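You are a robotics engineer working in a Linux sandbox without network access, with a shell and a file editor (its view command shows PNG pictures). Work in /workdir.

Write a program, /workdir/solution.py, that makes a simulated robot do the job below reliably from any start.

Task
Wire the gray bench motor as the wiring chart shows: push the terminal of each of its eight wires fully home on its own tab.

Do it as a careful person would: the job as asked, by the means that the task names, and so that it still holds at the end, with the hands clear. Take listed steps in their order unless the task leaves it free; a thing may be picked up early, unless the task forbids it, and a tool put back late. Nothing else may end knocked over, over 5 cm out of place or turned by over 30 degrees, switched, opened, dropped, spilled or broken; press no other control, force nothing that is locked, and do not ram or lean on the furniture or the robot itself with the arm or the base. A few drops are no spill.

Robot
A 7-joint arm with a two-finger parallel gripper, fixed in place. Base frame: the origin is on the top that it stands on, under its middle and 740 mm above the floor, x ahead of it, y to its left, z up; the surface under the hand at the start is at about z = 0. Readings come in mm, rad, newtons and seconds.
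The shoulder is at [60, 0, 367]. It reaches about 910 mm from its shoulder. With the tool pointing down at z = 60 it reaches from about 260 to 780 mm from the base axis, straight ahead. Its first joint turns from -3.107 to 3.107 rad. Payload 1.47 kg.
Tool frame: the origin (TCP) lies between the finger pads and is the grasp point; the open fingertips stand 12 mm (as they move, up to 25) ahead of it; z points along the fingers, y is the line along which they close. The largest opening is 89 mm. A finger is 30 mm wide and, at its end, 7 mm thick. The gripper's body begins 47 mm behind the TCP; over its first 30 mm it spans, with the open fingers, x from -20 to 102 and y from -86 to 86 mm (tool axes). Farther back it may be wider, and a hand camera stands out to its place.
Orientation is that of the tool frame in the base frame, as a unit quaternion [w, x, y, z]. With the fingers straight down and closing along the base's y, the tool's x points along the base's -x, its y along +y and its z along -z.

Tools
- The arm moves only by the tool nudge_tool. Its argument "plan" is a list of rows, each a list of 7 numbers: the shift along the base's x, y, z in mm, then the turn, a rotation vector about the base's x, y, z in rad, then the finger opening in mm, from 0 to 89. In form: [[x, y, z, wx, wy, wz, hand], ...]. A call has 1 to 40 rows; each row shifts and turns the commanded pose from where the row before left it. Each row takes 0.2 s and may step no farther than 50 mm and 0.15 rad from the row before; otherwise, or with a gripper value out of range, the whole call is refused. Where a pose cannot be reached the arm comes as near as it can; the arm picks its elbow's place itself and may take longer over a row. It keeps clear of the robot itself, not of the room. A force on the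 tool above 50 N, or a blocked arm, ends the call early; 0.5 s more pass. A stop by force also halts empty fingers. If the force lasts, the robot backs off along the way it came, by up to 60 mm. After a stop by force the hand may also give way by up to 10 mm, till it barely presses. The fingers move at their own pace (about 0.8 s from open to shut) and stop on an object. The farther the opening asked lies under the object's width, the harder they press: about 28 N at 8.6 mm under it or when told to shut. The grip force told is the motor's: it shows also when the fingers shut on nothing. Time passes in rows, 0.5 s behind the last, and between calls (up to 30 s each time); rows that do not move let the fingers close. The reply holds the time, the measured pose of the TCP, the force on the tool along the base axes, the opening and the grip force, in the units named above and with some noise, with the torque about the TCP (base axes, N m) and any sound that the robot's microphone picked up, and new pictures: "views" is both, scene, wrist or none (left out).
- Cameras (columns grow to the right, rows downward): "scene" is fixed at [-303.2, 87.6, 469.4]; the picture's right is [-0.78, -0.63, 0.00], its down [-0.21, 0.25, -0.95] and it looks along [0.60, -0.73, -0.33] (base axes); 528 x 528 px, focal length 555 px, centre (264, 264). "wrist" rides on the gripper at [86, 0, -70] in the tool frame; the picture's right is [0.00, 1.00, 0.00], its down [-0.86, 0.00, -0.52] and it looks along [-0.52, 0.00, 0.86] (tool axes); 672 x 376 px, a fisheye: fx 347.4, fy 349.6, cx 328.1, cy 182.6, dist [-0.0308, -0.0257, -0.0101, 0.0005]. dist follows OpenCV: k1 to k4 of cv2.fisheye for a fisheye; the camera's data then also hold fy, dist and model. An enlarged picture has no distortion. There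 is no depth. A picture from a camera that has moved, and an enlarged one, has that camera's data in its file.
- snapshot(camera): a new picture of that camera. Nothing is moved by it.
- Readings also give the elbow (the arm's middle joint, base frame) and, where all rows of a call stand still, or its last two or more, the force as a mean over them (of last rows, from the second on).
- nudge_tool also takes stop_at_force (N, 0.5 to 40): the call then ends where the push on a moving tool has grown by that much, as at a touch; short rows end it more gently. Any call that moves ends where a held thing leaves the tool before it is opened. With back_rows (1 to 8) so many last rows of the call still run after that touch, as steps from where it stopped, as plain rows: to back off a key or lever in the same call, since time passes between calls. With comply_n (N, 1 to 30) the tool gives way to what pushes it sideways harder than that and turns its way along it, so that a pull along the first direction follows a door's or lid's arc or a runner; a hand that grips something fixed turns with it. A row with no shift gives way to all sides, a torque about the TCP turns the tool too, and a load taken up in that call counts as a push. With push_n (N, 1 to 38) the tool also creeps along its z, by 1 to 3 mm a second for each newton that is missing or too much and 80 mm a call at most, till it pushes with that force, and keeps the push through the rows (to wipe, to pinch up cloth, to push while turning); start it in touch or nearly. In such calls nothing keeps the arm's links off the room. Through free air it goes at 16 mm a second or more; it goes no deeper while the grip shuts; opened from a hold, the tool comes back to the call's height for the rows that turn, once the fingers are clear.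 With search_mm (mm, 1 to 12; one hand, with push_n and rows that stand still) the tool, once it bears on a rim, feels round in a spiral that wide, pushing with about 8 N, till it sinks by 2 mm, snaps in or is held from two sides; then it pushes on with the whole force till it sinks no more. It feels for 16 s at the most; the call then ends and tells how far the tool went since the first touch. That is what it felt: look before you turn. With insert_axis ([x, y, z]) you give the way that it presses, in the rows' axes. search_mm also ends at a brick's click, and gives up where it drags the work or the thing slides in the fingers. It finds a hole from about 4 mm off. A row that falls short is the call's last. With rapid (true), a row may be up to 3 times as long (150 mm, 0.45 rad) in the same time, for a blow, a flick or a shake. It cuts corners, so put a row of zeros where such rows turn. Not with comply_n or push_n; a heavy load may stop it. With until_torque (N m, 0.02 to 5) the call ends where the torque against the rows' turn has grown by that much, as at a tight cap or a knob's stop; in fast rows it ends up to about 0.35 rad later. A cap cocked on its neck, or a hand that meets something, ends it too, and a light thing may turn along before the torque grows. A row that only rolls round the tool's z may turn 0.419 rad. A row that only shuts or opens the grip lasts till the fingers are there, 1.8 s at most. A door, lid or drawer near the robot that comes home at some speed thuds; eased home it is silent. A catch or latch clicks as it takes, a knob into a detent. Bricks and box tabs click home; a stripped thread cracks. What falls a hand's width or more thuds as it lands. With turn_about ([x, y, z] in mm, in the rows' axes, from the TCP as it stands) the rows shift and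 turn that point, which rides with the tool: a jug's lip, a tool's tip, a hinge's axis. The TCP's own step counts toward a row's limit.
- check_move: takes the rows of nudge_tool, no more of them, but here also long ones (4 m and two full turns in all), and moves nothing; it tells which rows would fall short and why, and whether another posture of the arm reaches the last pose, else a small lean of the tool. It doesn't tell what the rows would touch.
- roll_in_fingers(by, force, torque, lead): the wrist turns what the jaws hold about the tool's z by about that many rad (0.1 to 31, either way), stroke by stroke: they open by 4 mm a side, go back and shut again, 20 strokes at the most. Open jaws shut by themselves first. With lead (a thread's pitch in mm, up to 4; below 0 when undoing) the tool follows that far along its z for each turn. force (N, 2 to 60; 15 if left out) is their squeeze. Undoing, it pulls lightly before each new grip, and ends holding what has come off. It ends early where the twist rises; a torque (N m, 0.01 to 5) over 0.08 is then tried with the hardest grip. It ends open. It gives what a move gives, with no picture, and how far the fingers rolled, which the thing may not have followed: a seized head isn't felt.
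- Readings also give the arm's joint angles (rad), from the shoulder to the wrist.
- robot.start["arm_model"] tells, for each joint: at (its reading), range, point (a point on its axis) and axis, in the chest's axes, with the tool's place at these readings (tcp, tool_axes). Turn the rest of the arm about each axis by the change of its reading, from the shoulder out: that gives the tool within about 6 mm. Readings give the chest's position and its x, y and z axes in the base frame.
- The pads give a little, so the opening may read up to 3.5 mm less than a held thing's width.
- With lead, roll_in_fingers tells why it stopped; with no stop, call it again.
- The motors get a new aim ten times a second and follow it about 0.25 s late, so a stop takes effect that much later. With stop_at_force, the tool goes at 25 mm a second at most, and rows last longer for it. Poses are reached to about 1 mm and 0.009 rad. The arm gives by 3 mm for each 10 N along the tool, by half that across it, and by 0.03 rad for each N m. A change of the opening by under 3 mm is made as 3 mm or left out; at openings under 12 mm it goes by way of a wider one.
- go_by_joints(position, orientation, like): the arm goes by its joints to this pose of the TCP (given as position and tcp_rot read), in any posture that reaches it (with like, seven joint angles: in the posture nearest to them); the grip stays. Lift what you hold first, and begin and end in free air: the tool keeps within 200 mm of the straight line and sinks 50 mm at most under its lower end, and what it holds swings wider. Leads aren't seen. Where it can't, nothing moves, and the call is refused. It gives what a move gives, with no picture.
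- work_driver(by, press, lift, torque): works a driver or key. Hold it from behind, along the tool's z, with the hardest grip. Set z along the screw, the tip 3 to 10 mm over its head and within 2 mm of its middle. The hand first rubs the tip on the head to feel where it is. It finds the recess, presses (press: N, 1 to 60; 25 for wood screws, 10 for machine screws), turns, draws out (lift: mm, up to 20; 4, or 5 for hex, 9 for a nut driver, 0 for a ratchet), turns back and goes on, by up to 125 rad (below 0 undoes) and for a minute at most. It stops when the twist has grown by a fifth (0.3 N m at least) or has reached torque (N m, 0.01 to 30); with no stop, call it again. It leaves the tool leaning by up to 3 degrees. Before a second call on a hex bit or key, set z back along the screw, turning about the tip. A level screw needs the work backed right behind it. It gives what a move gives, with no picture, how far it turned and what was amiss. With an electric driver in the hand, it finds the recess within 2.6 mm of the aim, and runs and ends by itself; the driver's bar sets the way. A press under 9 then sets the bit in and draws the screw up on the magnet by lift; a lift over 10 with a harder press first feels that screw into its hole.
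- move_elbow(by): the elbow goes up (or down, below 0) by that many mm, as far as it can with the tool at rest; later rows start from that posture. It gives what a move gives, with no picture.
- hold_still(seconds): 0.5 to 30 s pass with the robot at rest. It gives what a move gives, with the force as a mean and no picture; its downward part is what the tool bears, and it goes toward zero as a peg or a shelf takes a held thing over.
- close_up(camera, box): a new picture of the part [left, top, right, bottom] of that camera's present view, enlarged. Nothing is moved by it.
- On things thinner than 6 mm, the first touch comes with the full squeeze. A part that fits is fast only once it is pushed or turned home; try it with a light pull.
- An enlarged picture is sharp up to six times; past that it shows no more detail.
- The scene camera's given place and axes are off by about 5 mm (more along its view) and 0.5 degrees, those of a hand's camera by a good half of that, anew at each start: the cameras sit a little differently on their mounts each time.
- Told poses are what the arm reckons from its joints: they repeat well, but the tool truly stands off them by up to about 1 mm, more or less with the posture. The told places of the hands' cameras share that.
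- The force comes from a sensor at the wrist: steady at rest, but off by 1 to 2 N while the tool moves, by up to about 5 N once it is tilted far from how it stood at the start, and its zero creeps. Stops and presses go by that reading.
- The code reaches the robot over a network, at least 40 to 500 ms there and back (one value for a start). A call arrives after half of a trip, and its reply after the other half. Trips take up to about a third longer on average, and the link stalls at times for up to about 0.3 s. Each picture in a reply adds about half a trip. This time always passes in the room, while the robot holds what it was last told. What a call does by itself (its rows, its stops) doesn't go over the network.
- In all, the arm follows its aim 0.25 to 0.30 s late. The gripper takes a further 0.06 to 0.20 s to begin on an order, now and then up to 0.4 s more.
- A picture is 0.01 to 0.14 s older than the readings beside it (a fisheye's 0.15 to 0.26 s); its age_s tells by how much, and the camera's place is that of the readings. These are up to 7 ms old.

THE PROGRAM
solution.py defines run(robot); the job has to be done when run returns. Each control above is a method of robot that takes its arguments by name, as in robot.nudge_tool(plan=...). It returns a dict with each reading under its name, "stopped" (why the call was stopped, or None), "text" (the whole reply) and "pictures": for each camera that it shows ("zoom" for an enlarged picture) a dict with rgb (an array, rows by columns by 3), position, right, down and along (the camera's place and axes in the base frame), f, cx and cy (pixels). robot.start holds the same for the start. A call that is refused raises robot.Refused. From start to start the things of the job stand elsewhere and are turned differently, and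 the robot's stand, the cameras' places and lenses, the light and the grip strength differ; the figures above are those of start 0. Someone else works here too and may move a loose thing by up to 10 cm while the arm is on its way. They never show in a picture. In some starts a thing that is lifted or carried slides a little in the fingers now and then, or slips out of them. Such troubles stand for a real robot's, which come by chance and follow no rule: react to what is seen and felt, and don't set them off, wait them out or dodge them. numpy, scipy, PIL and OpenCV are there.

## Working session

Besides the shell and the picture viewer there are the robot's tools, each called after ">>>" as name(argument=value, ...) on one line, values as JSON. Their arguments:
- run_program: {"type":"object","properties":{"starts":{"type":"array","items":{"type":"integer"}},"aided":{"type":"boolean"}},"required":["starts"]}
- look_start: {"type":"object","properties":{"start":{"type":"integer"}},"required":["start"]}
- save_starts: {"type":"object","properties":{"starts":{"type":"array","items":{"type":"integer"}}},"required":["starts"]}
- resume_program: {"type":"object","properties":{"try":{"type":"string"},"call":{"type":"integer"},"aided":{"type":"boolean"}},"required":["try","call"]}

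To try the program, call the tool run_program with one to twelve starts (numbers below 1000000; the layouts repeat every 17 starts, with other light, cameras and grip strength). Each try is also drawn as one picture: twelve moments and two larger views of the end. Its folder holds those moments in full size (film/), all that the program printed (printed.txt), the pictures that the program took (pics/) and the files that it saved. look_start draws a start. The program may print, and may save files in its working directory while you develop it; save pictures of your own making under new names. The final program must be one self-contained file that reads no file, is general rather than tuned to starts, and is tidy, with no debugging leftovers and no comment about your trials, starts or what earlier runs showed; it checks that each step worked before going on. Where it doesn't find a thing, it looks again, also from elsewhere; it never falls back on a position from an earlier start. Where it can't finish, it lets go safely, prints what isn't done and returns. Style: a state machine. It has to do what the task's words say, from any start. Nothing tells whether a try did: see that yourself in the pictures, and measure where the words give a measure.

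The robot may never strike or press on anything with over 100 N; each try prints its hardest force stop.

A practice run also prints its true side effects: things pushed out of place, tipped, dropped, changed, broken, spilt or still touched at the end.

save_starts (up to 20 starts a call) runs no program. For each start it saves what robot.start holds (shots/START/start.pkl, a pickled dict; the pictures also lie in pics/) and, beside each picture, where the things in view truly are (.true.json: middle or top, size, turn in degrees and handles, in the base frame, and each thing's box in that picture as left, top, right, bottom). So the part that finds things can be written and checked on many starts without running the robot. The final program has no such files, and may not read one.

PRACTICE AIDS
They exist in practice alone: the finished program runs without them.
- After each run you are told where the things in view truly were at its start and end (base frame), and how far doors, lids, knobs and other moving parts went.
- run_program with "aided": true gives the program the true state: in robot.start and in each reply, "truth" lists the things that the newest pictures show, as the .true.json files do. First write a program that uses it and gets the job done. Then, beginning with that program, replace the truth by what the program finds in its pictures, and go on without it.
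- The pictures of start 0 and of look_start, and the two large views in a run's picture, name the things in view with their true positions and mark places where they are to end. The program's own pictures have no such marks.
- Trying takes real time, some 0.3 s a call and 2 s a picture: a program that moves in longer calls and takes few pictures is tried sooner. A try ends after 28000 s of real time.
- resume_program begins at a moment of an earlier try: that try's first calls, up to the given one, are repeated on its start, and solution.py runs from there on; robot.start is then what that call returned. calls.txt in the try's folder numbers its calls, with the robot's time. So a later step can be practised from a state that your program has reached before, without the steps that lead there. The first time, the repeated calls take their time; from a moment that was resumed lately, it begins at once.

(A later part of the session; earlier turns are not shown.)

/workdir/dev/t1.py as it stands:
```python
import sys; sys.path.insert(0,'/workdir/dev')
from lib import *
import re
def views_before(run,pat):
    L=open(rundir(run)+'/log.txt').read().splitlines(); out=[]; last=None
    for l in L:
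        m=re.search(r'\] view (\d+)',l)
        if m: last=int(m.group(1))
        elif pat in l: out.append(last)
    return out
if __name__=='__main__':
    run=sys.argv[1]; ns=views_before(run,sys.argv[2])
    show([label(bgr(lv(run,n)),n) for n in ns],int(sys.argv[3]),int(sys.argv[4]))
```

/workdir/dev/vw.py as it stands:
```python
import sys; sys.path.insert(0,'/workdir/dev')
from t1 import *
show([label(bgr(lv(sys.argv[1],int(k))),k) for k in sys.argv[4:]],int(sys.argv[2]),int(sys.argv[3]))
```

```bash
cd /workdir; for s in 740042 535759; do grep -v '^   c\|view\|==\|calib\|elbow\|agreement\|down\|sidestep\|devlook' runs/044_start$s/log.txt | sed 's/loose {\(2: ([^)]*)\).*/loose \1/' | awk '/replan 3/{exit} {print}' | grep -v '\] plan [^2]' | cut -c1-170 | tail -n +4; echo; done
```

```text
[70s c63] close look [-46.28  41.     3.3 ] -84.5 [-0.4   0.02 -0.  ] [0.94 0.92] free [-46.25  41.04   3.27] [-83.  -1.  -0.] [0.94 0.91]
[70s c64] replan 5 False ('ends', 66, 35.0, [10.2, 0.0, 23.9], [0.31, 0.03])
[80s c68] rest [-94.   60.    3.3] -102
[105s c87] loose 2: (-24, -78, 3, 89, 0, 0)
[105s c87] plan 2 plug in 170 None
[105s c88] plan 2 lay elsewhere 230 ('ends', 96, 35.0, [10.6, 0.0, 24.0], [0.41, -0.01])
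[118s c92] close look [-24.29 -78.21   3.3 ] 90.2 [-0.55  0.18 -0.  ] [0.94 0.9 ] free [-24.05 -78.22   3.09] [90. -0.  1.] [0.94 0.95]
[118s c93] replan 2 False ('ends', 95, 35.0, [10.6, 0.0, 24.0], [0.41, 0.0])
[128s c97] rest [-52.  -96.    3.3] 69
[152s c116] loose 2: (-44, -95, 3, 101, 0, 0)
[152s c116] plan 2 plug in 290 None
[152s c117] plan 2 lay elsewhere 190 ('ends', 69, 35.0, [9.8, 0.0, 23.9], [0.2, 0.04])
[164s c121] close look [-44.74 -94.91   3.3 ] 100.9 [-0.44  0.34 -0.  ] [0.9  0.94] free [-44.95 -94.85   3.58] [103.   3.   8.] [0.93 0.91]
[164s c122] replan 2 False ('ends', 68, 35.0, [9.8, 0.0, 23.9], [0.2, 0.04])
[174s c126] rest [-64.    0.    3.3] 54
[201s c145] loose 2: (-56, -8, 3, 48, 0, 0)
[201s c146] plan 2 plug in 410 ('sides', 7, 17.0, [-12.0, 0.0, 22.3], [-0.0, 0.0])
[214s c150] close look [-54.94  -6.93   3.3 ] 44.9 [0.58 1.36 0.  ] [0.54 0.74] free [-56.41  -8.06   5.72] [ 46.   5. -10.] [0.65 0.83]
[214s c151] replan 2 True ('sides', 9, 19.0, [-12.0, 0.0, 22.3], [0.0, -0.0])
[231s c160] hold [-12.     0.    21.71] [-12.     0.    21.68] 12.5 ('TRUE', array([-9.97, -0.26, 20.45]), 91)
[242s c163] hold [-12.     0.    21.68] [-12.25   0.    21.67] 12.5 ('TRUE', array([-10.49,  -0.12,  20.05]), 92)
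[267s c177] pushed False [ 0.69 -0.02 -0.18] pull 1.9 2.4 [-0.6  1.1 -1.9]
[271s c181] hold [-12.25   0.    21.67] [-14.25   0.    21.6 ] 10.9 ('TRUE', array([-3.44,  0.  , 18.96]), 79)
[297s c196] pushed False [ 2.31 -0.32 -0.85] pull 3.1 2.2 [ 0.1 -0.  -0.5]
[302s c200] hold [-14.25   0.    21.6 ] [-17.5    0.01  21.55] 10.4 ('TRUE', array([-2.87,  0.35, 19.01]), 74)
[302s c200] rest [-58.    6.    3.3] 43
[335s c220] loose 2: (-69, -8, 3, 35, 0, 0)
[335s c221] plan 2 plug in 530 ('sides', 57, 14.0, [-12.0, 0.0, 24.0], [0.07, -0.1])
[347s c225] close look [-68.68  -7.32   3.3 ] 36.6 [0.52 1.08 0.  ] [0.88 0.78] free [-69.91  -8.15   4.47] [ 37.   8. -11.] [0.93 0.94]
[347s c226] replan 2 True ('sides', 46, 14.0, [-11.1, 0.0, 23.8], [0.11, -0.15])
[365s c235] hold [-11.07   0.    22.62] [-11.08   0.    22.65] 10.9 ('TRUE', array([-10.75,   0.37,  22.93]), 96)
[376s c238] hold [-11.08   0.    22.65] [-11.08   0.    22.65] 10.9 ('TRUE', array([-10.72,   0.37,  23.19]), 99)
[393s c247] pushed True [-0.01 -0.39 -0.5 ] pull 3.9 0.2 [ 2.2 -2.9 -1.9]
[415s c265] loose {3: (-79, -51, 3, 96, 0, 0), 1: (-110, -38, 3, 92, 0, 0), 0: (-176, -21, 3, 92, 0, 0), 5: (-92, 60, 3, -121, 0, 0), 4: (-120, 57, 3, -88, 0, 0), 6: (-13
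[429s c270] close look [-79.65 -50.85   3.3 ] 97.4 [-0.69  0.36  0.  ] [0.93 0.71] free [-79.63 -50.99   3.42] [98.  2.  5.] [0.93 0.77]

[65s c63] close look [-78.78  34.62   3.3 ] -91.3 [-1.    0.39  0.  ] [0.93 0.74] free [-78.77  34.46   3.74] [-91.  -4.  10.] [0.88 0.75]
[65s c64] replan 5 False ('sides', 4, 17.0, [4.5, 0.0, 22.3], [-0.0, 0.0])
[76s c70] rest [-70.   84.    3.3] -110
[101s c90] loose 2: (-25, -82, 3, 92, 0, 0)
[101s c90] plan 2 plug in 170 None
[101s c91] plan 2 lay elsewhere 230 ('ends', 99, 35.0, [10.5, 0.0, 24.0], [0.5, 0.02])
[112s c95] close look [-25.01 -82.     3.3 ] 93.9 [-0.12  0.4  -0.  ] [0.94 0.96] free [-25.12 -82.03   3.33] [94. -0.  3.] [0.94 0.94]
[112s c96] replan 2 False ('ends', 98, 35.0, [10.5, 0.0, 24.0], [0.5, 0.03])
[121s c100] rest [-58.  -54.    3.3] 67
[144s c119] loose 2: (-49, -63, 3, 78, 0, 0)
[144s c120] plan 2 plug in 290 ('sides', 72, 14.0, [-12.0, -0.0, 24.0], [0.12, -0.02])
[156s c124] close look [-50.23 -59.34   3.3 ] 82.7 [-0.94  3.49  0.  ] [0.63 0.63] free [-50.61 -61.79   5.79] [82. 12. 24.] [0.95 0.74]
[156s c125] replan 2 False ('ends', 70, 35.0, [9.2, 0.0, 21.2], [0.21, -0.03])
[175s c130] rest [ -58.  -150.     3.3] 118
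[198s c149] loose 2: (-57, -144, 3, 138, 0, 0)
[198s c150] plan 2 plug in 410 ('sides', 12, 17.0, [-12.0, 0.0, 22.3], [-0.0, 0.0])
[213s c154] close look [ -58.24 -144.12    3.3 ] 137.7 [-1.48  0.34  0.  ] [0.93 0.7 ] free [ -57.91 -144.34    4.07] [137.  -1.  -3.] [0.94 0.75]
[213s c155] replan 2 True ('sides', 7, 17.0, [-12.0, 0.0, 22.3], [-0.0, -0.0])
[229s c164] hold [-12.     0.    25.77] [-12.5    0.    25.77] 10.8 ('TRUE', array([-11.14,  -0.87,  24.98]), 89)
[245s c168] hold [-12.5    0.    25.77] [-13.     0.    25.77] 10.8 ('TRUE', array([-11.14,   0.63,  25.07]), 91)
[266s c181] pushed False [1.57 0.21 0.53] pull 6.0 0.2 [ 1.9  -0.99  1.2 ]
[270s c185] hold [-13.     0.    25.77] [-8.72  0.   26.02] 10.8 ('TRUE', array([-6.03,  0.74, 24.63]), 75)
[286s c195] pushed False [4.33 0.11 3.07] pull 1.7 3.0 [-0.2 -1.   0. ]
[290s c199] hold [-8.72  0.   26.02] [-8.93  0.   26.18] 10.4 ('TRUE', array([-1.78,  0.63, 19.31]), 33)
[290s c199] rest [ -64.  -150.     3.3] 137
[290s c200] unreachable [ -18.57 -191.92  185.  ] would fall short: row 6, 7, 8 (row 6: the arm is stretched; short by 33.0 mm and 0.122 rad; another posture of the arm r
[290s c200] rest [ -58.  -150.     3.3] 139
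[290s c200] rest [ -70.  -150.     3.3] 136
[290s c200] rest [ -76.  -150.     3.3] 134
[290s c201] unreachable [ -32.7  -194.12  185.  ] would fall short: row 6, 7, 8 (row 6: the arm is stretched; short by 32.0 mm and 0.105 rad; another posture of the arm r
[290s c201] rest [ -76.  -144.     3.3] 133
[290s c201] rest [ -82.  -150.     3.3] 133
[290s c201] rest [ -64.  -144.     3.3] 136
[290s c201] rest [ -52.  -150.     3.3] 141
[290s c202] unreachable [  -4.25 -189.26  185.  ] would fall short: row 6, 7, 8, 9 (row 6: the arm is stretched; short by 39.0 mm and 0.14 rad; another posture of the arm
[290s c202] rest [ -82.  -144.     3.3] 132
[290s c203] unreachable [ -40.66 -189.96  185.  ] would fall short: row 6, 7, 8 (row 6: the arm is stretched; short by 22.0 mm and 0.07 rad; another posture of the arm re
[290s c203] rest [ -64.  -150.     3.3] 112
[290s c204] unreachable [ -40.54 -207.2   185.  ] would fall short: row 5, 6, 7, 8 (row 5: the arm is stretched; short by 56.0 mm and 0.192 rad; another posture of the ar
[290s c204] rest [ -76.  -150.     3.3] 109
[290s c205] unreachable [ -55.41 -208.29  185.  ] would fall short: row 5, 6, 7, 8 (row 5: the arm is stretched; short by 48.0 mm and 0.175 rad; another posture of the ar
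[290s c205] rest [ -88.  -150.     3.3] 132
[290s c205] rest [ -82.  -138.     3.3] 131
[290s c205] rest [ -70.  -144.     3.3] 135
[290s c205] rest [ -70.  -150.     3.3] 111
[290s c205] rest [ -76.  -150.     3.3] 159
[330s c226] loose 2: (-54, -151, 3, 137, 0, 0)
[330s c227] plan 2 plug in 530 ('sides', 5, 17.0, [-12.0, 0.0, 22.3], [0.0, -0.0])
[343s c231] close look [ -56.84 -149.94    3.3 ] 139.0 [-3.14  1.25  0.  ] [0.56 0.66] free [ -55.72 -150.3     5.28] [136.  -1. -18.] [0.87 0.76]
[343s c232] replan 2 True ('sides', 29, 17.0, [-12.0, 0.0, 24.4], [0.19, 0.18])
[375s c254] loose 2: (-54, -150, 3, 136, 0, 0)
[375s c255] plan 2 plug in 530 ('sides', 95, 17.0, [-12.0, 0.0, 22.3], [-0.0, -0.0])
[390s c259] close look [ -57.22 -148.74    3.3 ] 138.3 [-2.72  1.37  0.  ] [0.55 0.64] free [ -56.3  -148.96    4.94] [136.  -1. -24.] [0.92 0.85]
[390s c260] replan 2 True ('sides', 132, 17.0, [-11.9, -0.0, 24.7], [0.18, 0.19])
[422s c281] loose 2: (-54, -150, 3, 136, 0, 0)
[422s c282] plan 2 plug in 530 ('sides', 188, 17.0, [-12.0, 0.0, 22.3], [0.0, -0.0])
[436s c286] close look [ -57.14 -148.9     3.3 ] 138.3 [-2.85  1.13  0.  ] [0.59 0.68] free [ -56.54 -148.83    4.71] [136.  -2. -23.] [0.92 0.77]
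[436s c287] replan 2 True ('sides', 222, 17.0, [-12.0, -0.0, 25.0], [0.2, 0.16])
[469s c310] loose 2: (-54, -150, 3, 137, 0, 0)
[469s c311] plan 2 plug in 530 ('sides', 278, 17.0, [-12.0, 0.0, 22.3], [0.0, -0.0])
[484s c315] close look [ -56.52 -148.59    3.3 ] 138.3 [-2.94  1.28  0.  ] [0.59 0.65] free [ -55.26 -149.01    5.51] [135.  -0. -11.] [0.75 0.77]
[484s c316] replan 2 True ('sides', 275, 17.0, [-12.0, -0.0, 22.3], [0.0, 0.0])
[498s c325] hold [-12.     0.    24.85] [-11.25   0.    24.81] 10.8 ('TRUE', array([-9.84, -1.26, 24.94]), 90)
[512s c329] hold [-11.25   0.    24.81] [-11.     0.    24.86] 10.8 ('TRUE', array([-9.82,  0.31, 24.34]), 94)
[533s c342] pushed False [4.87 0.22 0.68] pull 6.7 0.1 [ 2.   -0.39 -0.2 ]
[537s c346] hold [-11.     0.    24.86] [-4.23 -0.   25.06] 10.4 ('TRUE', array([-2.27,  0.85, 23.61]), 81)
[537s c346] rest [ -70.  -150.     3.3] 135
[574s c367] loose 2: (-70, -149, 3, 141, 0, 0)
[587s c372] close look [-144.01  -48.38    3.3 ] 95.8 [-1.21 -0.23 -0.  ] [0.89 0.77] free [-144.1   -48.3     3.13] [96.  0.  2.] [0.89 0.77]
[587s c373] replan 6 False ('sides', 7, 17.0, [-4.5, 0.0, 22.3], [0.0, 0.0])
[598s c379] rest [-160.   -48.     3.3] 96
[621s c398] loose 2: (-70, -149, 3, 141, 0, 0)
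[621s c399] plan 2 plug in 650 ('sides', 2, 17.0, [-12.0, 0.0, 22.3], [-0.0, -0.0])
[636s c403] close look [ -73.22 -147.54    3.3 ] 143.6 [-3.62  1.67  0.  ] [0.59 0.77] free [ -72.14 -147.78    4.45] [141.  -2. -24.] [0.96 0.79]
[636s c404] replan 2 True ('sides', 46, 19.0, [-11.8, 0.0, 24.9], [0.18, 0.19])
[667s c425] loose 2: (-70, -148, 3, 141, 0, 0)
[667s c426] plan 2 plug in 650 ('sides', 92, 17.0, [-12.0, 0.0, 22.3], [0.0, 0.0])
[682s c430] close look [ -73.1  -147.29    3.3 ] 142.4 [-3.23  1.05  0.  ] [0.6  0.72] free [ -72.37 -147.34    4.48] [140.  -3. -24.] [0.95 0.77]
[682s c431] replan 2 True ('sides', 142, 14.0, [-12.0, 0.0, 24.9], [0.2, 0.17])
[699s c440] hold [-11.96   0.    25.24] [-11.21   0.    25.17] 11.2 ('TRUE', array([-10.35,  -1.06,  25.56]), 90)
[714s c444] hold [-11.21   0.    25.17] [-11.21   0.    25.17] 10.8 ('TRUE', array([-10.78,   0.39,  25.49]), 95)
[731s c454] pushed True [2.97 0.21 0.53] pull 4.6 0.1 [ 1.9 -1.7 -1.5]
[751s c473] loose {3: (-81, -27, 3, 84, 0, 0), 1: (-101, -77, 3, 93, 0, 0), 0: (-204, -50, 3, 89, 0, 0), 5: (-73, 78, 3, -107, 0, 0), 4: (-101, 86, 3, -83, 0, 0), 6: (-15
[763s c478] close look [-82.69 -26.94   3.3 ] 85.4 [-1.39 -0.02 -0.  ] [0.93 0.72] free [-82.73 -26.83   3.13] [86.  1.  4.] [0.94 0.75]
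```

```bash
cd /workdir; ls dev; grep -n 'view\|== approach\|== survey' runs/044_start535759/log.txt | sed -n 12,45p | tr '\n' ' ' | sed 's/[0-9]*:\[[0-9]*s c[0-9]*\]//g'; python dev/vw.py 044_start535759 3 520 18 22 27
```

```text
70_job_v2.txt
base.py
build.sh
cal0.npy
cal0.py
cal1.py
cal2.py
cal3.py
col.py
colstat.py
cov.py
crop.py
cu.py
dbg.py
devtail.py
e1.py
e_common.py
ed.py
exp.py
eye.py
final_037.py
final_043.py
fish.pkl
fish.py
fish2.py
fit0.py
geo.py
hd.py
hd2.py
hd3.py
hd4.py
hf.py
hold_cache.pkl
hs.py
inject.py
kn.py
last.py
lb.py
len.py
lg.sh
lib.py
mkpush.py
mont.py
pl.py
pp.py
ps.py
ro.py
se.py
se2.py
seq.py
show.py
sm.py
src_024
src_026
src_036
sv.py
sv2.py
t1.py
tr.py
vw.py
wr.py
 == survey None  view 12  view 13  view 14  == approach 5  view 15  == survey 5  view 16  view 17  view 18  == approach 2  view 19  == survey 2  view 20  view 21  view 22  == approach 2  view 23  == survey 2  view 24  view 25  view 26  == approach 2  view 27  view 28  view 29  view 30  view 31  == survey 2  view 32  view 33  view 34  == approach 2  view 35 
```

View /workdir/v/a.png

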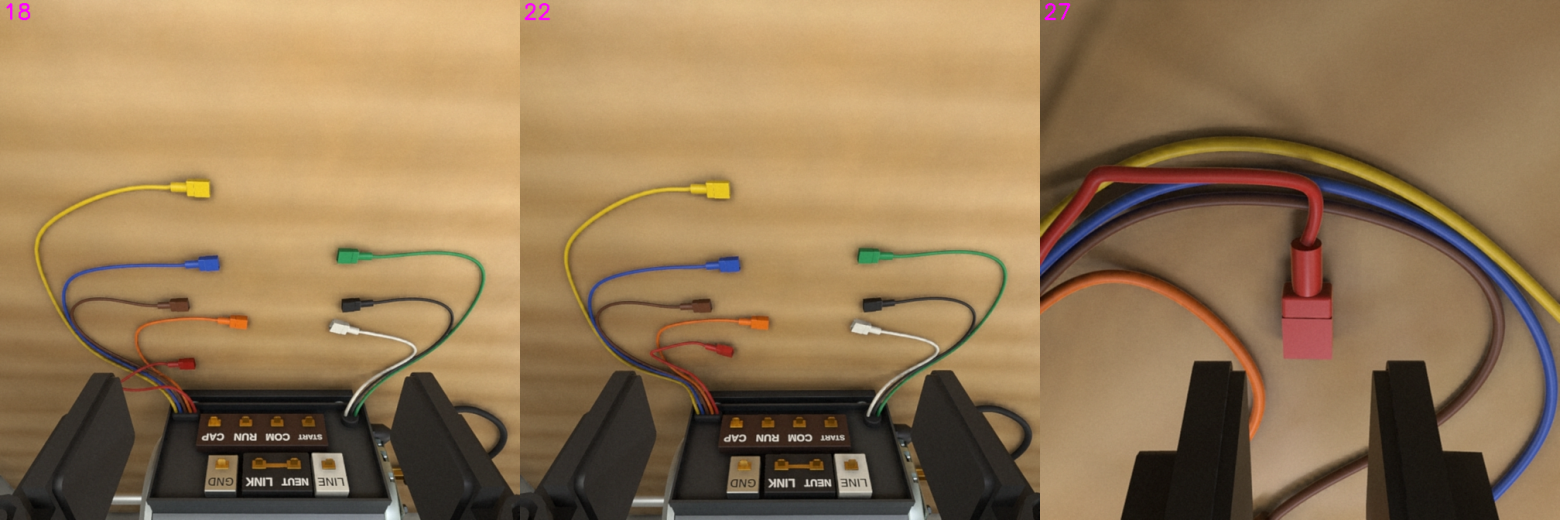

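```bash
cd /workdir; cat > dev/sh.py <<'E'
import glob,re,collections,sys
rows=[]
for d in sorted(sum([glob.glob('runs/'+p) for p in sys.argv[1:]],[])):
    try: L=open(d+'/log.txt').read().split('\n')
    except: continue
    h=None
    for l in L:
        if '== pick' in l: h=None; fresh=True
        m=re.search(r'\] down \[(.*?)\]',l)
        if m: down=float(m[1].split()[2])
        m=re.search(r'\] hold \[(.*?)\] \[(.*?)\] (\S+)',l)
        if m and h is None and fresh: h=float(m[1].split()[2])
        if m: w=float(m[3])
        m=re.search(r'pushed (\w+)',l)
        if m and h is not None and fresh: rows.append((d[5:],h,down,w,m[1]=='True')); fresh=False
for name,k,edges in (('depth',1,[0,21,23,24,24.7,25.3,30]),('down',2,[-9,0.5,1,1.5,2,3,9]),('width',3,[0,10,11.1,11.5,12,20])):
    for a,b in zip(edges,edges[1:]):
        s=[r[4] for r in rows if a<=r[k]<b]; print(name,a,b,sum(s),'/',len(s))
print([r for r in rows if not r[4]])
E
python dev/sh.py '02[4-9]*' '03*' '04*'
```

```text
depth 0 21 5 / 7
depth 21 23 532 / 543
depth 23 24 47 / 48
depth 24 24.7 15 / 16
depth 24.7 25.3 9 / 10
depth 25.3 30 0 / 1
down -9 0.5 582 / 596
down 0.5 1 9 / 9
down 1 1.5 0 / 0
down 1.5 2 7 / 8
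down 2 3 10 / 12
down 3 9 0 / 0
width 0 10 0 / 0
width 10 11.1 599 / 609
width 11.1 11.5 9 / 12
width 11.5 12 0 / 0
width 12 20 0 / 4
[('024_start18', 21.88, -0.27, 10.8, False), ('026_start36', 21.96, -0.25, 10.5, False), ('026_start45', 23.26, -0.65, 10.8, False), ('026_start45', 22.05, -0.28, 10.8, False), ('026_start49', 22.11, -0.07, 11.2, False), ('027_start55', 22.57, -0.18, 12.8, False), ('027_start55', 22.29, -0.58, 11.2, False), ('027_start55', 24.4, 1.94, 10.9, False), ('029_start63', 20.85, -0.59, 12.2, False), ('030_start54', 21.98, -0.09, 10.8, False), ('030_start54', 20.46, -0.21, 10.8, False), ('030_start54', 22.15, 0.0, 11.3, False), ('035_start63', 21.06, 0.39, 12.2, False), ('035_start64', 22.91, -0.68, 10.8, False), ('044_start535759', 25.77, 2.68, 10.8, False), ('044_start535759', 24.85, 2.48, 10.8, False), ('044_start740042', 21.71, -0.71, 12.5, False)]
```

```bash
cd /workdir; ls; ls src dev; wc -l src/*.py; cat dev/build.sh; ls runs | tail -30
```

```text
__pycache__
dev
pics
runs
shots
solution.py
src
start0
v
dev:
70_job_v2.txt
base.py
build.sh
cal0.npy
cal0.py
cal1.py
cal2.py
cal3.py
col.py
colstat.py
cov.py
crop.py
cu.py
dbg.py
devtail.py
e1.py
e_common.py
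ed.py
exp.py
eye.py
final_037.py
final_043.py
fish.pkl
fish.py
fish2.py
fit0.py
geo.py
hd.py
hd2.py
hd3.py
hd4.py
hf.py
hold_cache.pkl
hs.py
inject.py
kn.py
last.py
lb.py
len.py
lg.sh
lib.py
mkpush.py
mont.py
pl.py
pp.py
ps.py
ro.py
se.py
se2.py
seq.py
sh.py
show.py
sm.py
src_024
src_026
src_036
sv.py
sv2.py
t1.py
tr.py
vw.py
wr.py

src:
10_model.py
20_motor.py
30_colours.py
40_terminals.py
50_plan.py
60_arm.py
70_job.py
90_run.py
  248 src/10_model.py
  141 src/20_motor.py
   74 src/30_colours.py
  244 src/40_terminals.py
  263 src/50_plan.py
  185 src/60_arm.py
  549 src/70_job.py
    2 src/90_run.py
 1706 total
#!/bin/bash
# build.sh dev [extra.py] | final
cd /workdir
if [ "$1" = final ]; then cat src/*.py | grep -v '#DEV' > solution.py; else cat src/*.py dev/devtail.py $2 > solution.py; fi
python -m py_compile solution.py && wc -l solution.py
038_start6715
039_start6715
040_start6715
041_start6715
042_start200
042_start201
042_start202
042_start203
042_start204
042_start205
042_start206
042_start207
042_start208
042_start209
042_start210
042_start211
043_start294463
043_start301589
043_start416443
043_start49302
043_start535759
043_start607526
043_start710982
043_start740042
043_start743434
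043_start786245
043_start841313
043_start843431
044_start535759
044_start740042
```

```bash
cd /workdir; cat src/70_job.py
```

```text
# ---------------------------------------------------------------- the job

TRAVEL_HEIGHT = 450.0
PARKING_HEIGHT = 320.0
BOARD = corners((-10, 0, -62, 72, 45, 108))
WIRED_BOARD = corners((-35, 0, -62, 72, 45, 108))
BENCH = corners((-236, 0, -150, 150, 0, 20))
CHART = corners((215, 290, -190, 200, 150, 345))
FINGERS = corners((-15, 15, -20, 20, -10, 25))
BOARD_POSES = [Pose([-110, 0, 200], facing(0)), Pose([-75, -45, 120], facing(35)), Pose([-75, 55, 120], facing(-35)),
               Pose([-50, 5, 100], facing(0)), Pose([-55, 5, 90], facing(0, 25))]
FINGER_POSES = [Pose([x, y, 200], facing(0, -20)) for x, y in ((-150, 0), (-162, 23), (-139, -17))]
CHART_POSES = [Pose([-170, 0, 300], facing(0, 45)), Pose([-210, 0, 360], facing(0, 40)),
               Pose([-130, 30, 260], facing(-4, 55))]
SURVEY_POSES = [Pose([-52, -85, 220], facing(0, -25)), Pose([-52, 85, 220], facing(0, -25)),
                Pose([-195, 0, 195], facing(0, 7))]
SURVEY_SHIFTS = [(0, 0, 0), (-20, -160, 0), (-20, 160, 0), (-130, -70, 0), (-130, 90, 0), (-10, 0, 40)]
INSPECTION_POSES = [Pose([-60, -50, 150], facing(35)), Pose([-60, 60, 150], facing(-35)),
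                    Pose([-20, 0, 190], facing(0, -15))]
WIRING_ORDER = [2, 3, 1, 0, 5, 4, 6, 7]       # the lower row first, and in each row the inner wires first
PLUG, MOVE, FETCH = 'plug in', 'lay elsewhere', 'draw out by its wire'      # what a terminal is taken for
TRIES_PER_WIRE = 12
RESEATS_PER_WIRE = 2
HITCHES = 16
DEAD_ENDS = 3
PUSH_LIMIT = 30.0
PUSH_HEIGHTS = (0.4, 1.5, 0.4, -1.0)
PUSH_STEP = np.array([3.5, 0, 0.7])           # it rises, since the arm sags as it pushes


class GiveUp(Exception):
    """The job cannot be finished."""


class Job:
    """The state machine: each state is a method that returns the next one."""

    def __init__(self, robot):
        self.robot, self.arm = robot, Arm(robot)
        self.palette = self.table = self.bench = None
        self.searches = self.dead_ends = 0
        self.seated = set()         # the tabs onto which a terminal was pushed
        self.inspected = set()      # those that were looked at afterward
        self.confirmed = set()      # those that were then seen to be fully home
        self.carried = set()        # the tabs whose wire was taken over the others and not laid back
        self.loose = {}             # tab: pose of its terminal, as last seen
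        self.tries = Counter()      # tab: times that the hand went for its terminal
        self.moves = Counter()      # tab: times that its terminal was laid down elsewhere
        self.jams = Counter()       # tab: times that its terminal did not go on
        self.reseats = Counter()    # tab: times that its terminal was pushed once more
        self.failures = Counter()   # (tab, kind of grasp): failures since the terminal was last moved
        self.grasps = {}            # tab: the grasp by which its terminal was last taken off the table
        self.tab = self.purpose = self.grasp = self.hold = self.home = self.skew = None

    def run(self):
        state, hitches = self.find_motor, 0
        while state:
            note('==', state.__name__, self.tab)  #DEV
            try:
                state = state()
            except Exception as trouble:        # whatever it is, the hand must not stay shut on a wire
                note('BLOCKED', trouble if isinstance(trouble, (Blocked, GiveUp)) else _tb.format_exc())  #DEV
                print(f'The step {state.__name__} did not work: {trouble}')
                hitches += 1
                if isinstance(trouble, GiveUp) or hitches > HITCHES or self.palette is None:
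                    state = self.give_up
                elif not self.holding or state == self.put_back:
                    state = self.let_go
                else:
                    state = self.put_back if state == self.set_down else self.set_down

    @property
    def holding(self):
        return self.hold is not None and self.arm.width > self.arm.opening + 2.5

    def give_up(self):
        for step in [self.set_down] * self.holding + [self.let_go, self.withdraw]:
                step()
        return self.stand_clear

    def stand_clear(self):
        arm = self.arm
        with contextlib.suppress(Blocked, self.robot.Refused):
            arm.move(arm.within_reach(arm.pose.at_height(max(arm.pose.p[2], PARKING_HEIGHT))), careful=True)
        return self.report

    def report(self):
        for tab, name in enumerate(TAB_NAMES):
            if tab not in self.seated:
                print(f'Not done: the {name} tab has no wire.')
            elif tab not in self.confirmed:
                print(f'Not sure: the terminal on the {name} tab was not seen to be fully home.')
        if len(self.confirmed) == len(TABS):
            print('All eight terminals are home.')

    # -- getting to know the bench

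    def travel(self, place, yaw, tilt):
        """Goes high over everything on the bench, round the base, to a place in the base frame."""
        arm = self.arm
        first, last = bearing(arm.pose.p), bearing(place)
        radius = np.clip(min(np.linalg.norm(arm.pose.p[:2]), np.linalg.norm(place[:2])), 330, 480)
        arc = [Pose(turn('z', angle) @ [radius, 0, TRAVEL_HEIGHT], facing(yaw + angle - last))
               for angle in np.linspace(first, last, int(abs(last - first) / 20) + 2)]
        with contextlib.suppress(Blocked):
            arm.move(arc[0], opening=89.0)
        arm.raise_elbow()
        with contextlib.suppress(Blocked):
            arm.move(*arc, Pose([*place[:2], TRAVEL_HEIGHT], facing(yaw, tilt)))

    def board_near(self, place):
        """Looks at a place from several sides for the terminal board."""
        for side in np.roll((55, -55, 0), self.searches):
            eye = np.r_[place, 0] - turn('z', bearing(place) + side) @ [190, 0, 0]
            yaw = bearing(place) + (65 if side >= 0 else -65)
            self.travel(eye - facing(yaw, -20) @ self.arm.eye.p, yaw, -20)
            frame = find_board(self.arm.look(np.r_[place, 0] + corners((-170, 170, -170, 170, 50, 50))))
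            if frame:
                return frame
        return None

    def find_motor(self):
        arm, views, tried = self.arm, [], []
        arm.frame = Pose()
        ahead = bearing(arm.pose.p)
        for angle in (None, 0, -55, 55, -110, 110):
            if angle is not None:
                angle = float(np.clip(ahead + angle, -150, 150))
                self.travel(turn('z', angle) @ [400, 0, 0], angle + 75, -20)
                arm.rest()
            for camera in ('scene', 'wrist'):
                views.append(arm.view(self.robot.snapshot(camera=camera)['pictures'][camera]))
            for place in wire_fans(views):
                if all(np.linalg.norm(place - earlier) > 60 for earlier in tried):
                    tried.append(place)
                    frame = self.board_near(place)
                    if frame:
                        arm.frame = frame
                        return self.calibrate
        raise GiveUp('the motor was not found')

    def calibrate(self):
        """Measures the place of the tabs and, with it, how the wrist camera sits."""
        arm, calibration, sightings, fingers = self.arm, Calibration(self.arm.frame), 0, []
        arm.move(BOARD_POSES[0].at_height(380))
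        arm.raise_elbow()
        for pose in BOARD_POSES:
            sightings += calibration.add_board(arm.as_told(arm.look_from(pose, BOARD)))
            arm.frame, arm.mount = calibration.frame, calibration.mount
            if not sightings:
                break
        for pose in FINGER_POSES:
            arm.move(arm.within_reach(pose), opening=17.0)
            arm.rest()
            fingers.append(arm.as_told(arm.zoom(FINGERS)))
        if sightings >= 3 and calibration.add_fingers(fingers):
            arm.frame, arm.mount = calibration.frame, calibration.mount
            self.table = np.median(arm.look(BENCH).rgb.reshape(-1, 3), axis=0)
            return self.read_chart
        self.searches += 1
        if self.searches == 3:
            raise GiveUp('the tabs could not be measured')
        arm.move(BOARD_POSES[0].at_height(TRAVEL_HEIGHT), opening=89.0)
        arm.rest()
        return self.find_motor

    def read_chart(self):
        for pose in CHART_POSES:
            chart = read_swatches(self.arm.look_from(pose, CHART))
            if chart:
                self.palette = Palette(*chart, self.table)
                return self.survey
        raise GiveUp('the chart could not be read')

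    # -- choosing a terminal

    @property
    def due(self):
        """The tabs that may be wired next."""
        waiting = [tab for tab in WIRING_ORDER if tab not in self.seated]
        return [tab for tab in waiting if is_upper(tab) == is_upper(waiting[0])]

    def survey(self):
        """Finds the loose terminals, also any that has come off its tab again."""
        aside = np.array([-6, 10 * (-1) ** self.dead_ends, 0]) * self.dead_ends
        for shift in SURVEY_SHIFTS:
            region = BENCH + [*shift[:2], 0]
            views = [self.arm.look_from(pose.shifted(shift + aside), region) for pose in SURVEY_POSES]
            self.arm.raise_elbow()
            self.bench = Survey(views, self.palette, region)
            found = {tab: self.bench.terminal(tab) for tab in WIRING_ORDER}
            self.seated -= {tab for tab, (pose, agreement) in found.items()
                            if agreement > 0.55 and np.linalg.norm(pose.p - seat(tab).p) > 15}
            self.loose = {tab: pose for tab, (pose, _) in found.items() if pose and tab not in self.seated}
            note('loose', {tab: (*pose.p.round().astype(int).tolist(), *np.round(attitude(pose)).astype(int).tolist()) for tab, pose in self.loose.items()})  #DEV
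            if any(tab in self.loose or tab in self.carried for tab in self.due):
                return self.choose
        raise GiveUp('a terminal was not found')

    def neighbours(self, tab):
        """The poses of all the other terminals."""
        poses = {**self.loose, **{other: seat(other) for other in self.seated}}
        return [pose for other, pose in poses.items() if other != tab]

    def wired_before(self, tab):
        """The poses that the terminals of the row below will have."""
        return [seat(other) for other in WIRING_ORDER if is_upper(other) < is_upper(tab)]

    def wires(self, tab):
        """Points of the terminal's own wire, and of all the others."""
        own = self.bench.points[tab]
        if tab in self.loose:
            own = own[np.linalg.norm(own[:, :2] - self.loose[tab].p[:2], axis=1) > 17]
        return own, np.vstack([wire for other, wire in enumerate(self.bench.points) if other != tab])

    @property
    def loops(self):
        """Points of the wires that hang from the tabs, unless the chosen wire runs over them."""
        on_top = self.tab in self.carried or self.loose[self.tab].p[2] > HANGING + 2
        points = np.vstack([np.empty((0, 3)), *(self.bench.points[tab] for tab in self.seated if not on_top)])
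        return points[points[:, 2] > HANGING]

    def possible_grasps(self, tab, purpose):
        terminal = self.loose.get(tab)
        if purpose == FETCH:
            return wire_grasps(self.bench.points[tab])
        if terminal is None:
            return []
        if purpose == PLUG:
            return side_grasps(terminal, (21.0, 25.5) if is_upper(tab) else (25.5,))
        return [*side_grasps(terminal, (18.0, 25.5, -4.0), (-32, -22, -12, 12, 22, 32)), *end_grasps(terminal)]

    def best_grasp(self, tab, purpose):
        """The best grasp for this purpose, or None if there is no room for any."""
        grasps = [grasp for grasp in self.possible_grasps(tab, purpose) if abs(self.arm.twist(grasp.tool)) < 155]
        if not grasps:
            return None
        points, middle = obstacles(self.neighbours(tab)), np.mean([grasp.tool.p for grasp in grasps], axis=0)
        own, foreign = (near(wire, middle, 70) for wire in self.wires(tab))
        for grasp in grasps:
            grasp.cost += crowding(grasp, own, foreign) + 90 * self.failures[tab, grasp.kind]
            grasp.cost += 0.05 * abs(self.arm.twist(grasp.tool))

        def with_room():
            for grasp in sorted(grasps, key=lambda grasp: grasp.cost):
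                room = clearance(grasp.tool, grasp.opening, points)
                if room >= CLEARANCE and (purpose != PLUG or plugging_tool(tab, grasp.hold, points)):
                    grasp.cost += 12 * max(5 - room, 0)
                    yield grasp
        grasps = sorted(itertools.islice(with_room(), 40), key=lambda grasp: grasp.cost)
        tool = self.arm.first_in_reach(grasp.tool for grasp in grasps)
        return next((grasp for grasp in grasps if grasp.tool is tool), None)

    def choose(self):
        """Picks the next terminal to plug in or, where it has no room for that, to lay down elsewhere."""
        tabs = [tab for tab in WIRING_ORDER if self.tries[tab] < TRIES_PER_WIRE]
        due = [tab for tab in tabs if tab in self.due]
        options = [(tab, MOVE, 200) for tab in tabs if tab in self.loose and tab not in due and self.gets_shut_in(tab)]
        for tab in self.carried.intersection(due):
            options += [(tab, PLUG, 130), (tab, MOVE, 90), (tab, FETCH, 300)]
        for limit, tab in itertools.product((170, 350, np.inf), due):
            # A terminal that is hard to take is not put off, since the other wires would shut it in.
            patience = 60 + 75 * (self.failures[tab, 'sides'] + self.failures[tab, 'ends']) - 40 * self.moves[tab]
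            options += [(tab, PLUG, limit + 120 * self.moves[tab]), (tab, MOVE, limit + patience),
                        (tab, FETCH, limit - 200)]
        best_grasp = lru_cache(self.best_grasp)
        for tab, purpose, limit in options:
            grasp = limit > 0 and best_grasp(tab, purpose)
            note('plan', tab, purpose, limit, dev_grasp(grasp))  #DEV
            if grasp and grasp.cost < limit:
                self.tab, self.purpose, self.grasp = tab, purpose, grasp
                return self.approach_wire if purpose == FETCH else self.approach
        self.dead_ends += 1
        if self.dead_ends > DEAD_ENDS:
            raise GiveUp('no way was found to take a terminal')
        return self.survey

    def gets_shut_in(self, tab):
        """Whether a terminal of the upper row had better be moved before the lower row is wired."""
        terminal = self.loose[tab]
        free = lies_free(terminal, tab, obstacles(self.wired_before(tab)), (0, 4, -4))
        return self.tries[tab] < 3 and (not free or under_loops(terminal) > 8 * self.moves[tab])

    # -- taking it

    def approach(self):
        """Looks at the chosen terminal from close by and plans the grasp again from that."""
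        arm, tab = self.arm, self.tab
        self.tries[tab] += 1
        low, high = way_out(self.grasp.tool)
        arm.move(high, opening=self.grasp.opening)
        arm.move(low, careful=True)
        view = arm.look(self.loose[tab].p + corners((-38, 38, -38, 38, 0, 0)))
        terminal = self.bench.refine(tab, self.loose[tab], view)
        if terminal is None:
            return self.withdraw
        self.loose[tab] = terminal
        self.bench.narrow(view)
        self.grasp = self.purpose == PLUG and self.best_grasp(tab, PLUG)
        if not self.grasp:
            self.purpose, self.grasp = MOVE, self.best_grasp(tab, MOVE)
        note('replan', tab, self.purpose == PLUG, dev_grasp(self.grasp))  #DEV
        if not self.grasp:
            return self.withdraw
        if np.linalg.norm(turn_between(low.R, self.grasp.tool.R)) > 0.3:
            arm.move(high, way_out(self.grasp.tool)[1])
        return self.part_wires

    def approach_wire(self):
        """Comes down to just above the place at which the chosen terminal's wire is to be pinched."""
        tool = self.grasp.tool
        self.tries[self.tab] += 1
        note('replan', self.tab, False, dev_grasp(self.grasp))  #DEV
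        low, high = way_out(tool)
        self.arm.move(high, opening=self.grasp.opening)
        self.arm.move(low, tool @ Pose([0, 0, -12]), careful=True)
        dev_look(self)  #DEV
        return self.pick

    def part_wires(self):
        """Comes down to just above the terminal, pushing aside the wires that hang over it."""
        arm, grasp = self.arm, self.grasp
        way = sweep(grasp, self.loose[self.tab], self.loops, obstacles(self.neighbours(self.tab)))
        if way:
            start, end = way
            note('sweep', start.p - end.p)  #DEV
            low, high = way_out(start)
            arm.move(way_out(grasp.tool)[1], high)
            arm.grip(SHUT)
            arm.move(low, start, end, careful=True)
            arm.grip(grasp.opening)
            dev_look(self)  #DEV
        else:
            arm.move(way_out(grasp.tool)[0], grasp.tool @ Pose([0, 0, -12]), opening=grasp.opening, careful=True)
        return self.pick

    def pick(self):
        """Comes down round the terminal, feeling for the table, and shuts the fingers."""
        arm, grasp = self.arm, self.grasp
        self.failures[self.tab, grasp.kind] += 1
        arm.rest()
        if grasp.kind == 'ends' or finger_height(grasp.tool, grasp.opening) > 1.2:
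            # Bearing down a little keeps the wire from lifting a finger over the barrel.
            arm.feel(grasp.tool.shifted([0, 0, -1.2 * (grasp.kind == 'ends')]), 8, 2)
        else:
            if not arm.feel(grasp.tool.shifted([0, 0, 1.5]), 4, 3):
                arm.feel(grasp.tool.shifted([0, 0, -3.5]), 3, 0.5)
            arm.nudge([0, 0, FLOOR_GAP])
        note('down', arm.pose.p - grasp.tool.p)  #DEV
        middle = grasp.tool(grasp.hold.p)
        if arm.pose.inverse()(middle)[2] > fingertip(2 * HALF_WIDTH) + 1.1:
            return self.withdraw
        arm.grip(2 * HALF_LENGTH - 5 if grasp.kind == 'ends' else 0.0)
        if not grasp.fits(arm.width):
            return self.let_go
        if self.purpose == FETCH:
            return self.draw_out
        self.hold = Pose([grasp.hold.p[0], 0, arm.pose.inverse()(middle)[2]], grasp.hold.R)
        self.grasps[self.tab] = grasp
        return self.lift if self.purpose == PLUG else self.set_down

    def draw_out(self):
        """Drags the terminal away from the motor by its wire, as far as that has slack."""
        arm, start = self.arm, self.arm.pose
        arm.feel(start.shifted([-10, 0, 20]), 3)
        if arm.feel(start.shifted([-80, 0, 25]), 3, 3):
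            arm.nudge([6, 0, 0])
        arm.feel(arm.pose.shifted([0, 0, 8 - finger_height(arm.pose, 17)]), 3)
        self.failures[self.tab, 'sides'] = self.failures[self.tab, 'ends'] = 0
        return self.let_go

    def resting_tools(self):
        """Places for the hand at which the terminal that it holds comes to lie free, the best first."""
        tab, terminal, opening = self.tab, self.loose[self.tab], self.grasp.opening
        others = self.neighbours(tab)
        now, later = obstacles(others), obstacles(others + self.wired_before(tab))

        def extra_cost(pose):
            unmoved = self.purpose != PLUG and np.linalg.norm(pose.p - terminal.p) < 12 * (1 + self.moves[tab])
            return 100 * unmoved + 8 * is_upper(tab) * max(under_loops(pose) + 12, 0)
        for pose in resting_places(terminal, *self.wires(tab), now[len(MOTOR_POINTS):], extra_cost):
            # The wire's spring turns the terminal and draws it back a little when it is let go.
            back = pose.p + 4 * unit(terminal.p - pose.p)
            sprung = [pose] + [lying(back, attitude(pose)[0] + error) for error in (-10, 10)]
            tool = laying_tool(pose, self.hold, opening)
            if (abs(self.arm.twist(tool)) < 160 and all(lies_free(spot, tab, later) for spot in sprung)
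                    and clearance(tool, opening, now) >= 2 * CLEARANCE):
                note('rest', pose.p, round(attitude(pose)[0]))  #DEV
                yield tool

    def set_down(self):
        arm = self.arm
        rest = arm.first_in_reach(self.resting_tools()) or self.grasp.tool
        height = max(arm.pose.p[2] + 12, (TABS[self.tab, 2] + 50) * (self.tab in self.carried))
        arm.move(raised_to(arm.pose, height), raised_to(rest, height), rest @ Pose([0, 0, -8]), careful=True)
        arm.feel(rest, 4, 3)
        if self.holding:
            self.carried.discard(self.tab)
        self.moves[self.tab] += 1
        self.failures[self.tab, 'sides'] = self.failures[self.tab, 'ends'] = 0
        return self.let_go

    def put_back(self):
        """Returns to where the terminal was taken, which slackens whatever wire holds the hand back."""
        self.arm.feel(raised_to(self.grasp.tool, self.arm.pose.p[2]), 6)
        self.arm.feel(self.grasp.tool, 4, 3)
        return self.let_go

    def let_go(self):
        arm = self.arm
        arm.grip(max(17.0, arm.opening, arm.width + 6 * (arm.opening < arm.width - 1)))
        self.hold = None
        return self.withdraw

    def withdraw(self):
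        arm = self.arm
        if arm.pose.p[2] < CLEAR_HEIGHT - 10:
            low, high = way_out(arm.pose)
            arm.move(low if low.p[2] < CLEAR_HEIGHT and arm.reaches(low) else high, careful=True)
            arm.move(high)
        row_done = len(self.due) == 4 and self.seated != self.inspected
        return self.inspect if row_done or not self.due else self.survey

    # -- plugging it in

    def check_hold(self, then):
        """Measures how the terminal sits in the fingers, and goes on only if it can be plugged in like that."""
        arm = self.arm
        view = arm.look((arm.pose @ self.hold)(corners((-26, 24, -17, 17, -6, 6))))
        if not self.holding:
            return self.let_go
        hold = measure_hold(view, self.hold)
        note('hold', self.hold.p, hold and hold.p, arm.width, dev_truth(self, view))  #DEV
        if hold is None:
            return self.set_down
        self.hold, self.home = hold, plugging_tool(self.tab, hold, obstacles(self.neighbours(self.tab)))
        return then if self.home else self.set_down

    def lift(self):
        """Draws the terminal out from under the wires that hang there, so that none of them is taken along."""
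        raised = self.arm.pose @ Pose([0, 0, -8])
        aside = sidestep(raised, self.loops, obstacles(self.neighbours(self.tab)), 58, 46)
        note('sidestep', aside.p - raised.p)  #DEV
        self.arm.move(raised, aside, aside @ Pose([0, 0, -22]), careful=True)
        return self.check_hold(self.carry)

    def carry(self):
        """Takes the terminal high over the other wires to just before its tab."""
        arm, home = self.arm, self.home
        self.carried.add(self.tab)
        over = home.shifted([-48, 0, 28])
        if arm.pose.p[0] < -90:
            # Far from the motor the wire has no slack for going straight up.
            raised = arm.pose.shifted((over.p - arm.pose.p) * [0.25, 0.25, 1])
        else:
            raised = arm.pose @ Pose([0, 0, arm.pose.p[2] - over.p[2]])
        arm.move(raised, over, home.shifted([-28, 0, 20]), home.shifted([-21, 0, 0]), careful=True)
        return self.check_hold(self.push)

    def press(self, home):
        """Pushes in steps, giving way to the sides, till the terminal snaps on; returns whether it then holds."""
        arm = self.arm
        arm.nudge(home.p - arm.pose.p)
        aim, lean, snapped = home.p, np.zeros(3), False
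        for _ in range(12):
            snapped, force = snapped or 'snap' in str(arm.reading.get('heard')), arm.force
            short = home.p[0] - arm.pose.p[0]
            if -force[0] > (16 if snapped else 12 if short > 8.5 else PUSH_LIMIT) or short < -6:
                break
            step, error = PUSH_STEP + force * [0, 0.3, 0.3], turn_between(arm.pose.R, home.R)
            arm.nudge(step, 1.5, error)
            aim, lean = aim + step, lean + error
        arm.nudge(arm.pose.p - aim, 4, -lean)
        short = home.p[0] - arm.pose.p[0]
        before, zero = arm.pose.p[0], arm.force[0]
        arm.nudge([-3.5, 0, 0], 4)
        pull, given = arm.force[0] - zero, before - arm.pose.p[0]
        note('pushed', snapped, arm.pose.p - home.p, 'pull', round(pull, 1), round(given, 1), arm.force)  #DEV
        arm.nudge([3.5, 0, 0], 4)
        return pull > 2 and given < 1 and (short < 4 if snapped else abs(short) < 1.5)

    def push(self):
        """Pushes the terminal onto its tab; one that jams is tried from another height, or taken anew."""
        arm, tab = self.arm, self.tab
        home = self.home.shifted([0, 0, PUSH_HEIGHTS[self.jams[tab] % len(PUSH_HEIGHTS)]])
        arm.move(home.shifted([-14, 0, 0]), careful=True)
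        arm.rest()
        if self.press(home):
            self.seated.add(tab)
            return self.release
        self.jams[tab] += 1
        slid = arm.pose.p[0] > home.p[0] + 2.5
        arm.feel(self.home.shifted([-21, 0, 0]), 25)
        return self.check_hold(self.set_down if slid or self.jams[tab] % 3 == 0 else self.push)

    def release(self):
        """Lets go and leaves backward, from under the upper tabs."""
        arm = self.arm
        arm.grip(17.0)
        self.hold = None
        self.inspected.discard(self.tab)
        at = arm.pose.shifted([min(-30 - arm.pose.p[0], -4), 0, 3])
        arm.move(at, at @ Pose([0, 0, -10]), at.shifted([-20, 0, 0]) @ Pose([0, 0, -35]), careful=True)
        return self.withdraw

    # -- checking the work

    def inspect(self):
        """Looks at the wired tabs from three sides for a terminal that sits askew or not fully home."""
        views = [self.arm.look_from(pose, WIRED_BOARD) for pose in INSPECTION_POSES]
        found = {tab: measure_seat(views, seat(tab)) for tab in sorted(self.seated)}
        depth = max(np.median([pose.p[0] for pose in found.values() if pose] or [0]), -HALF_LENGTH - 1)
        self.inspected = set(self.seated)
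        self.confirmed = {tab for tab, pose in found.items() if pose and np.hypot(*attitude(pose)[:2]) < 4.5
                          and depth - pose.p[0] < (0.8 if self.reseats[tab] else 0.5)}
        for tab, pose in found.items():
            home = reseating_tool(tab, obstacles(self.neighbours(tab)))
            if tab not in self.confirmed and home and self.reseats[tab] < RESEATS_PER_WIRE:
                self.tab, self.home, self.skew = tab, home, attitude(pose)[0] if pose else 0.0
                return self.reseat
        return self.survey if self.due else self.stand_clear

    def reseat(self):
        """Takes a terminal on its tab once more, sets it straight and pushes it home."""
        arm, home, foot = self.arm, self.home, Pose(TABS[self.tab])
        self.reseats[self.tab] += 1
        self.inspected.discard(self.tab)
        around = foot @ Pose([-1.5, 0, 0], turn('z', self.skew)) @ foot.inverse() @ home
        behind = around.shifted([-7, 0, 0])
        low, high = way_out(behind)
        arm.move(high, opening=19.0)
        arm.move(low, behind, around, careful=True)
        arm.grip(0.0)
        if arm.width < 5:
            return self.release
        arm.feel(home.shifted([-1, 0, 0]), 25)
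        return self.release if self.reseats[self.tab] == 1 and self.press(home) else self.unplug

    def unplug(self):
        """Draws a terminal that will not go fully home off its tab, to plug it in anew."""
        tab = self.tab
        self.seated.discard(tab)
        self.grasp, self.purpose, self.hold = self.grasps[tab], PLUG, self.home.inverse() @ seat(tab)
        self.loose[tab] = self.grasp.tool @ self.grasp.hold
        self.arm.feel(self.home.shifted([-30, 0, 0]), 30, 3)
        return self.check_hold(self.carry)
```

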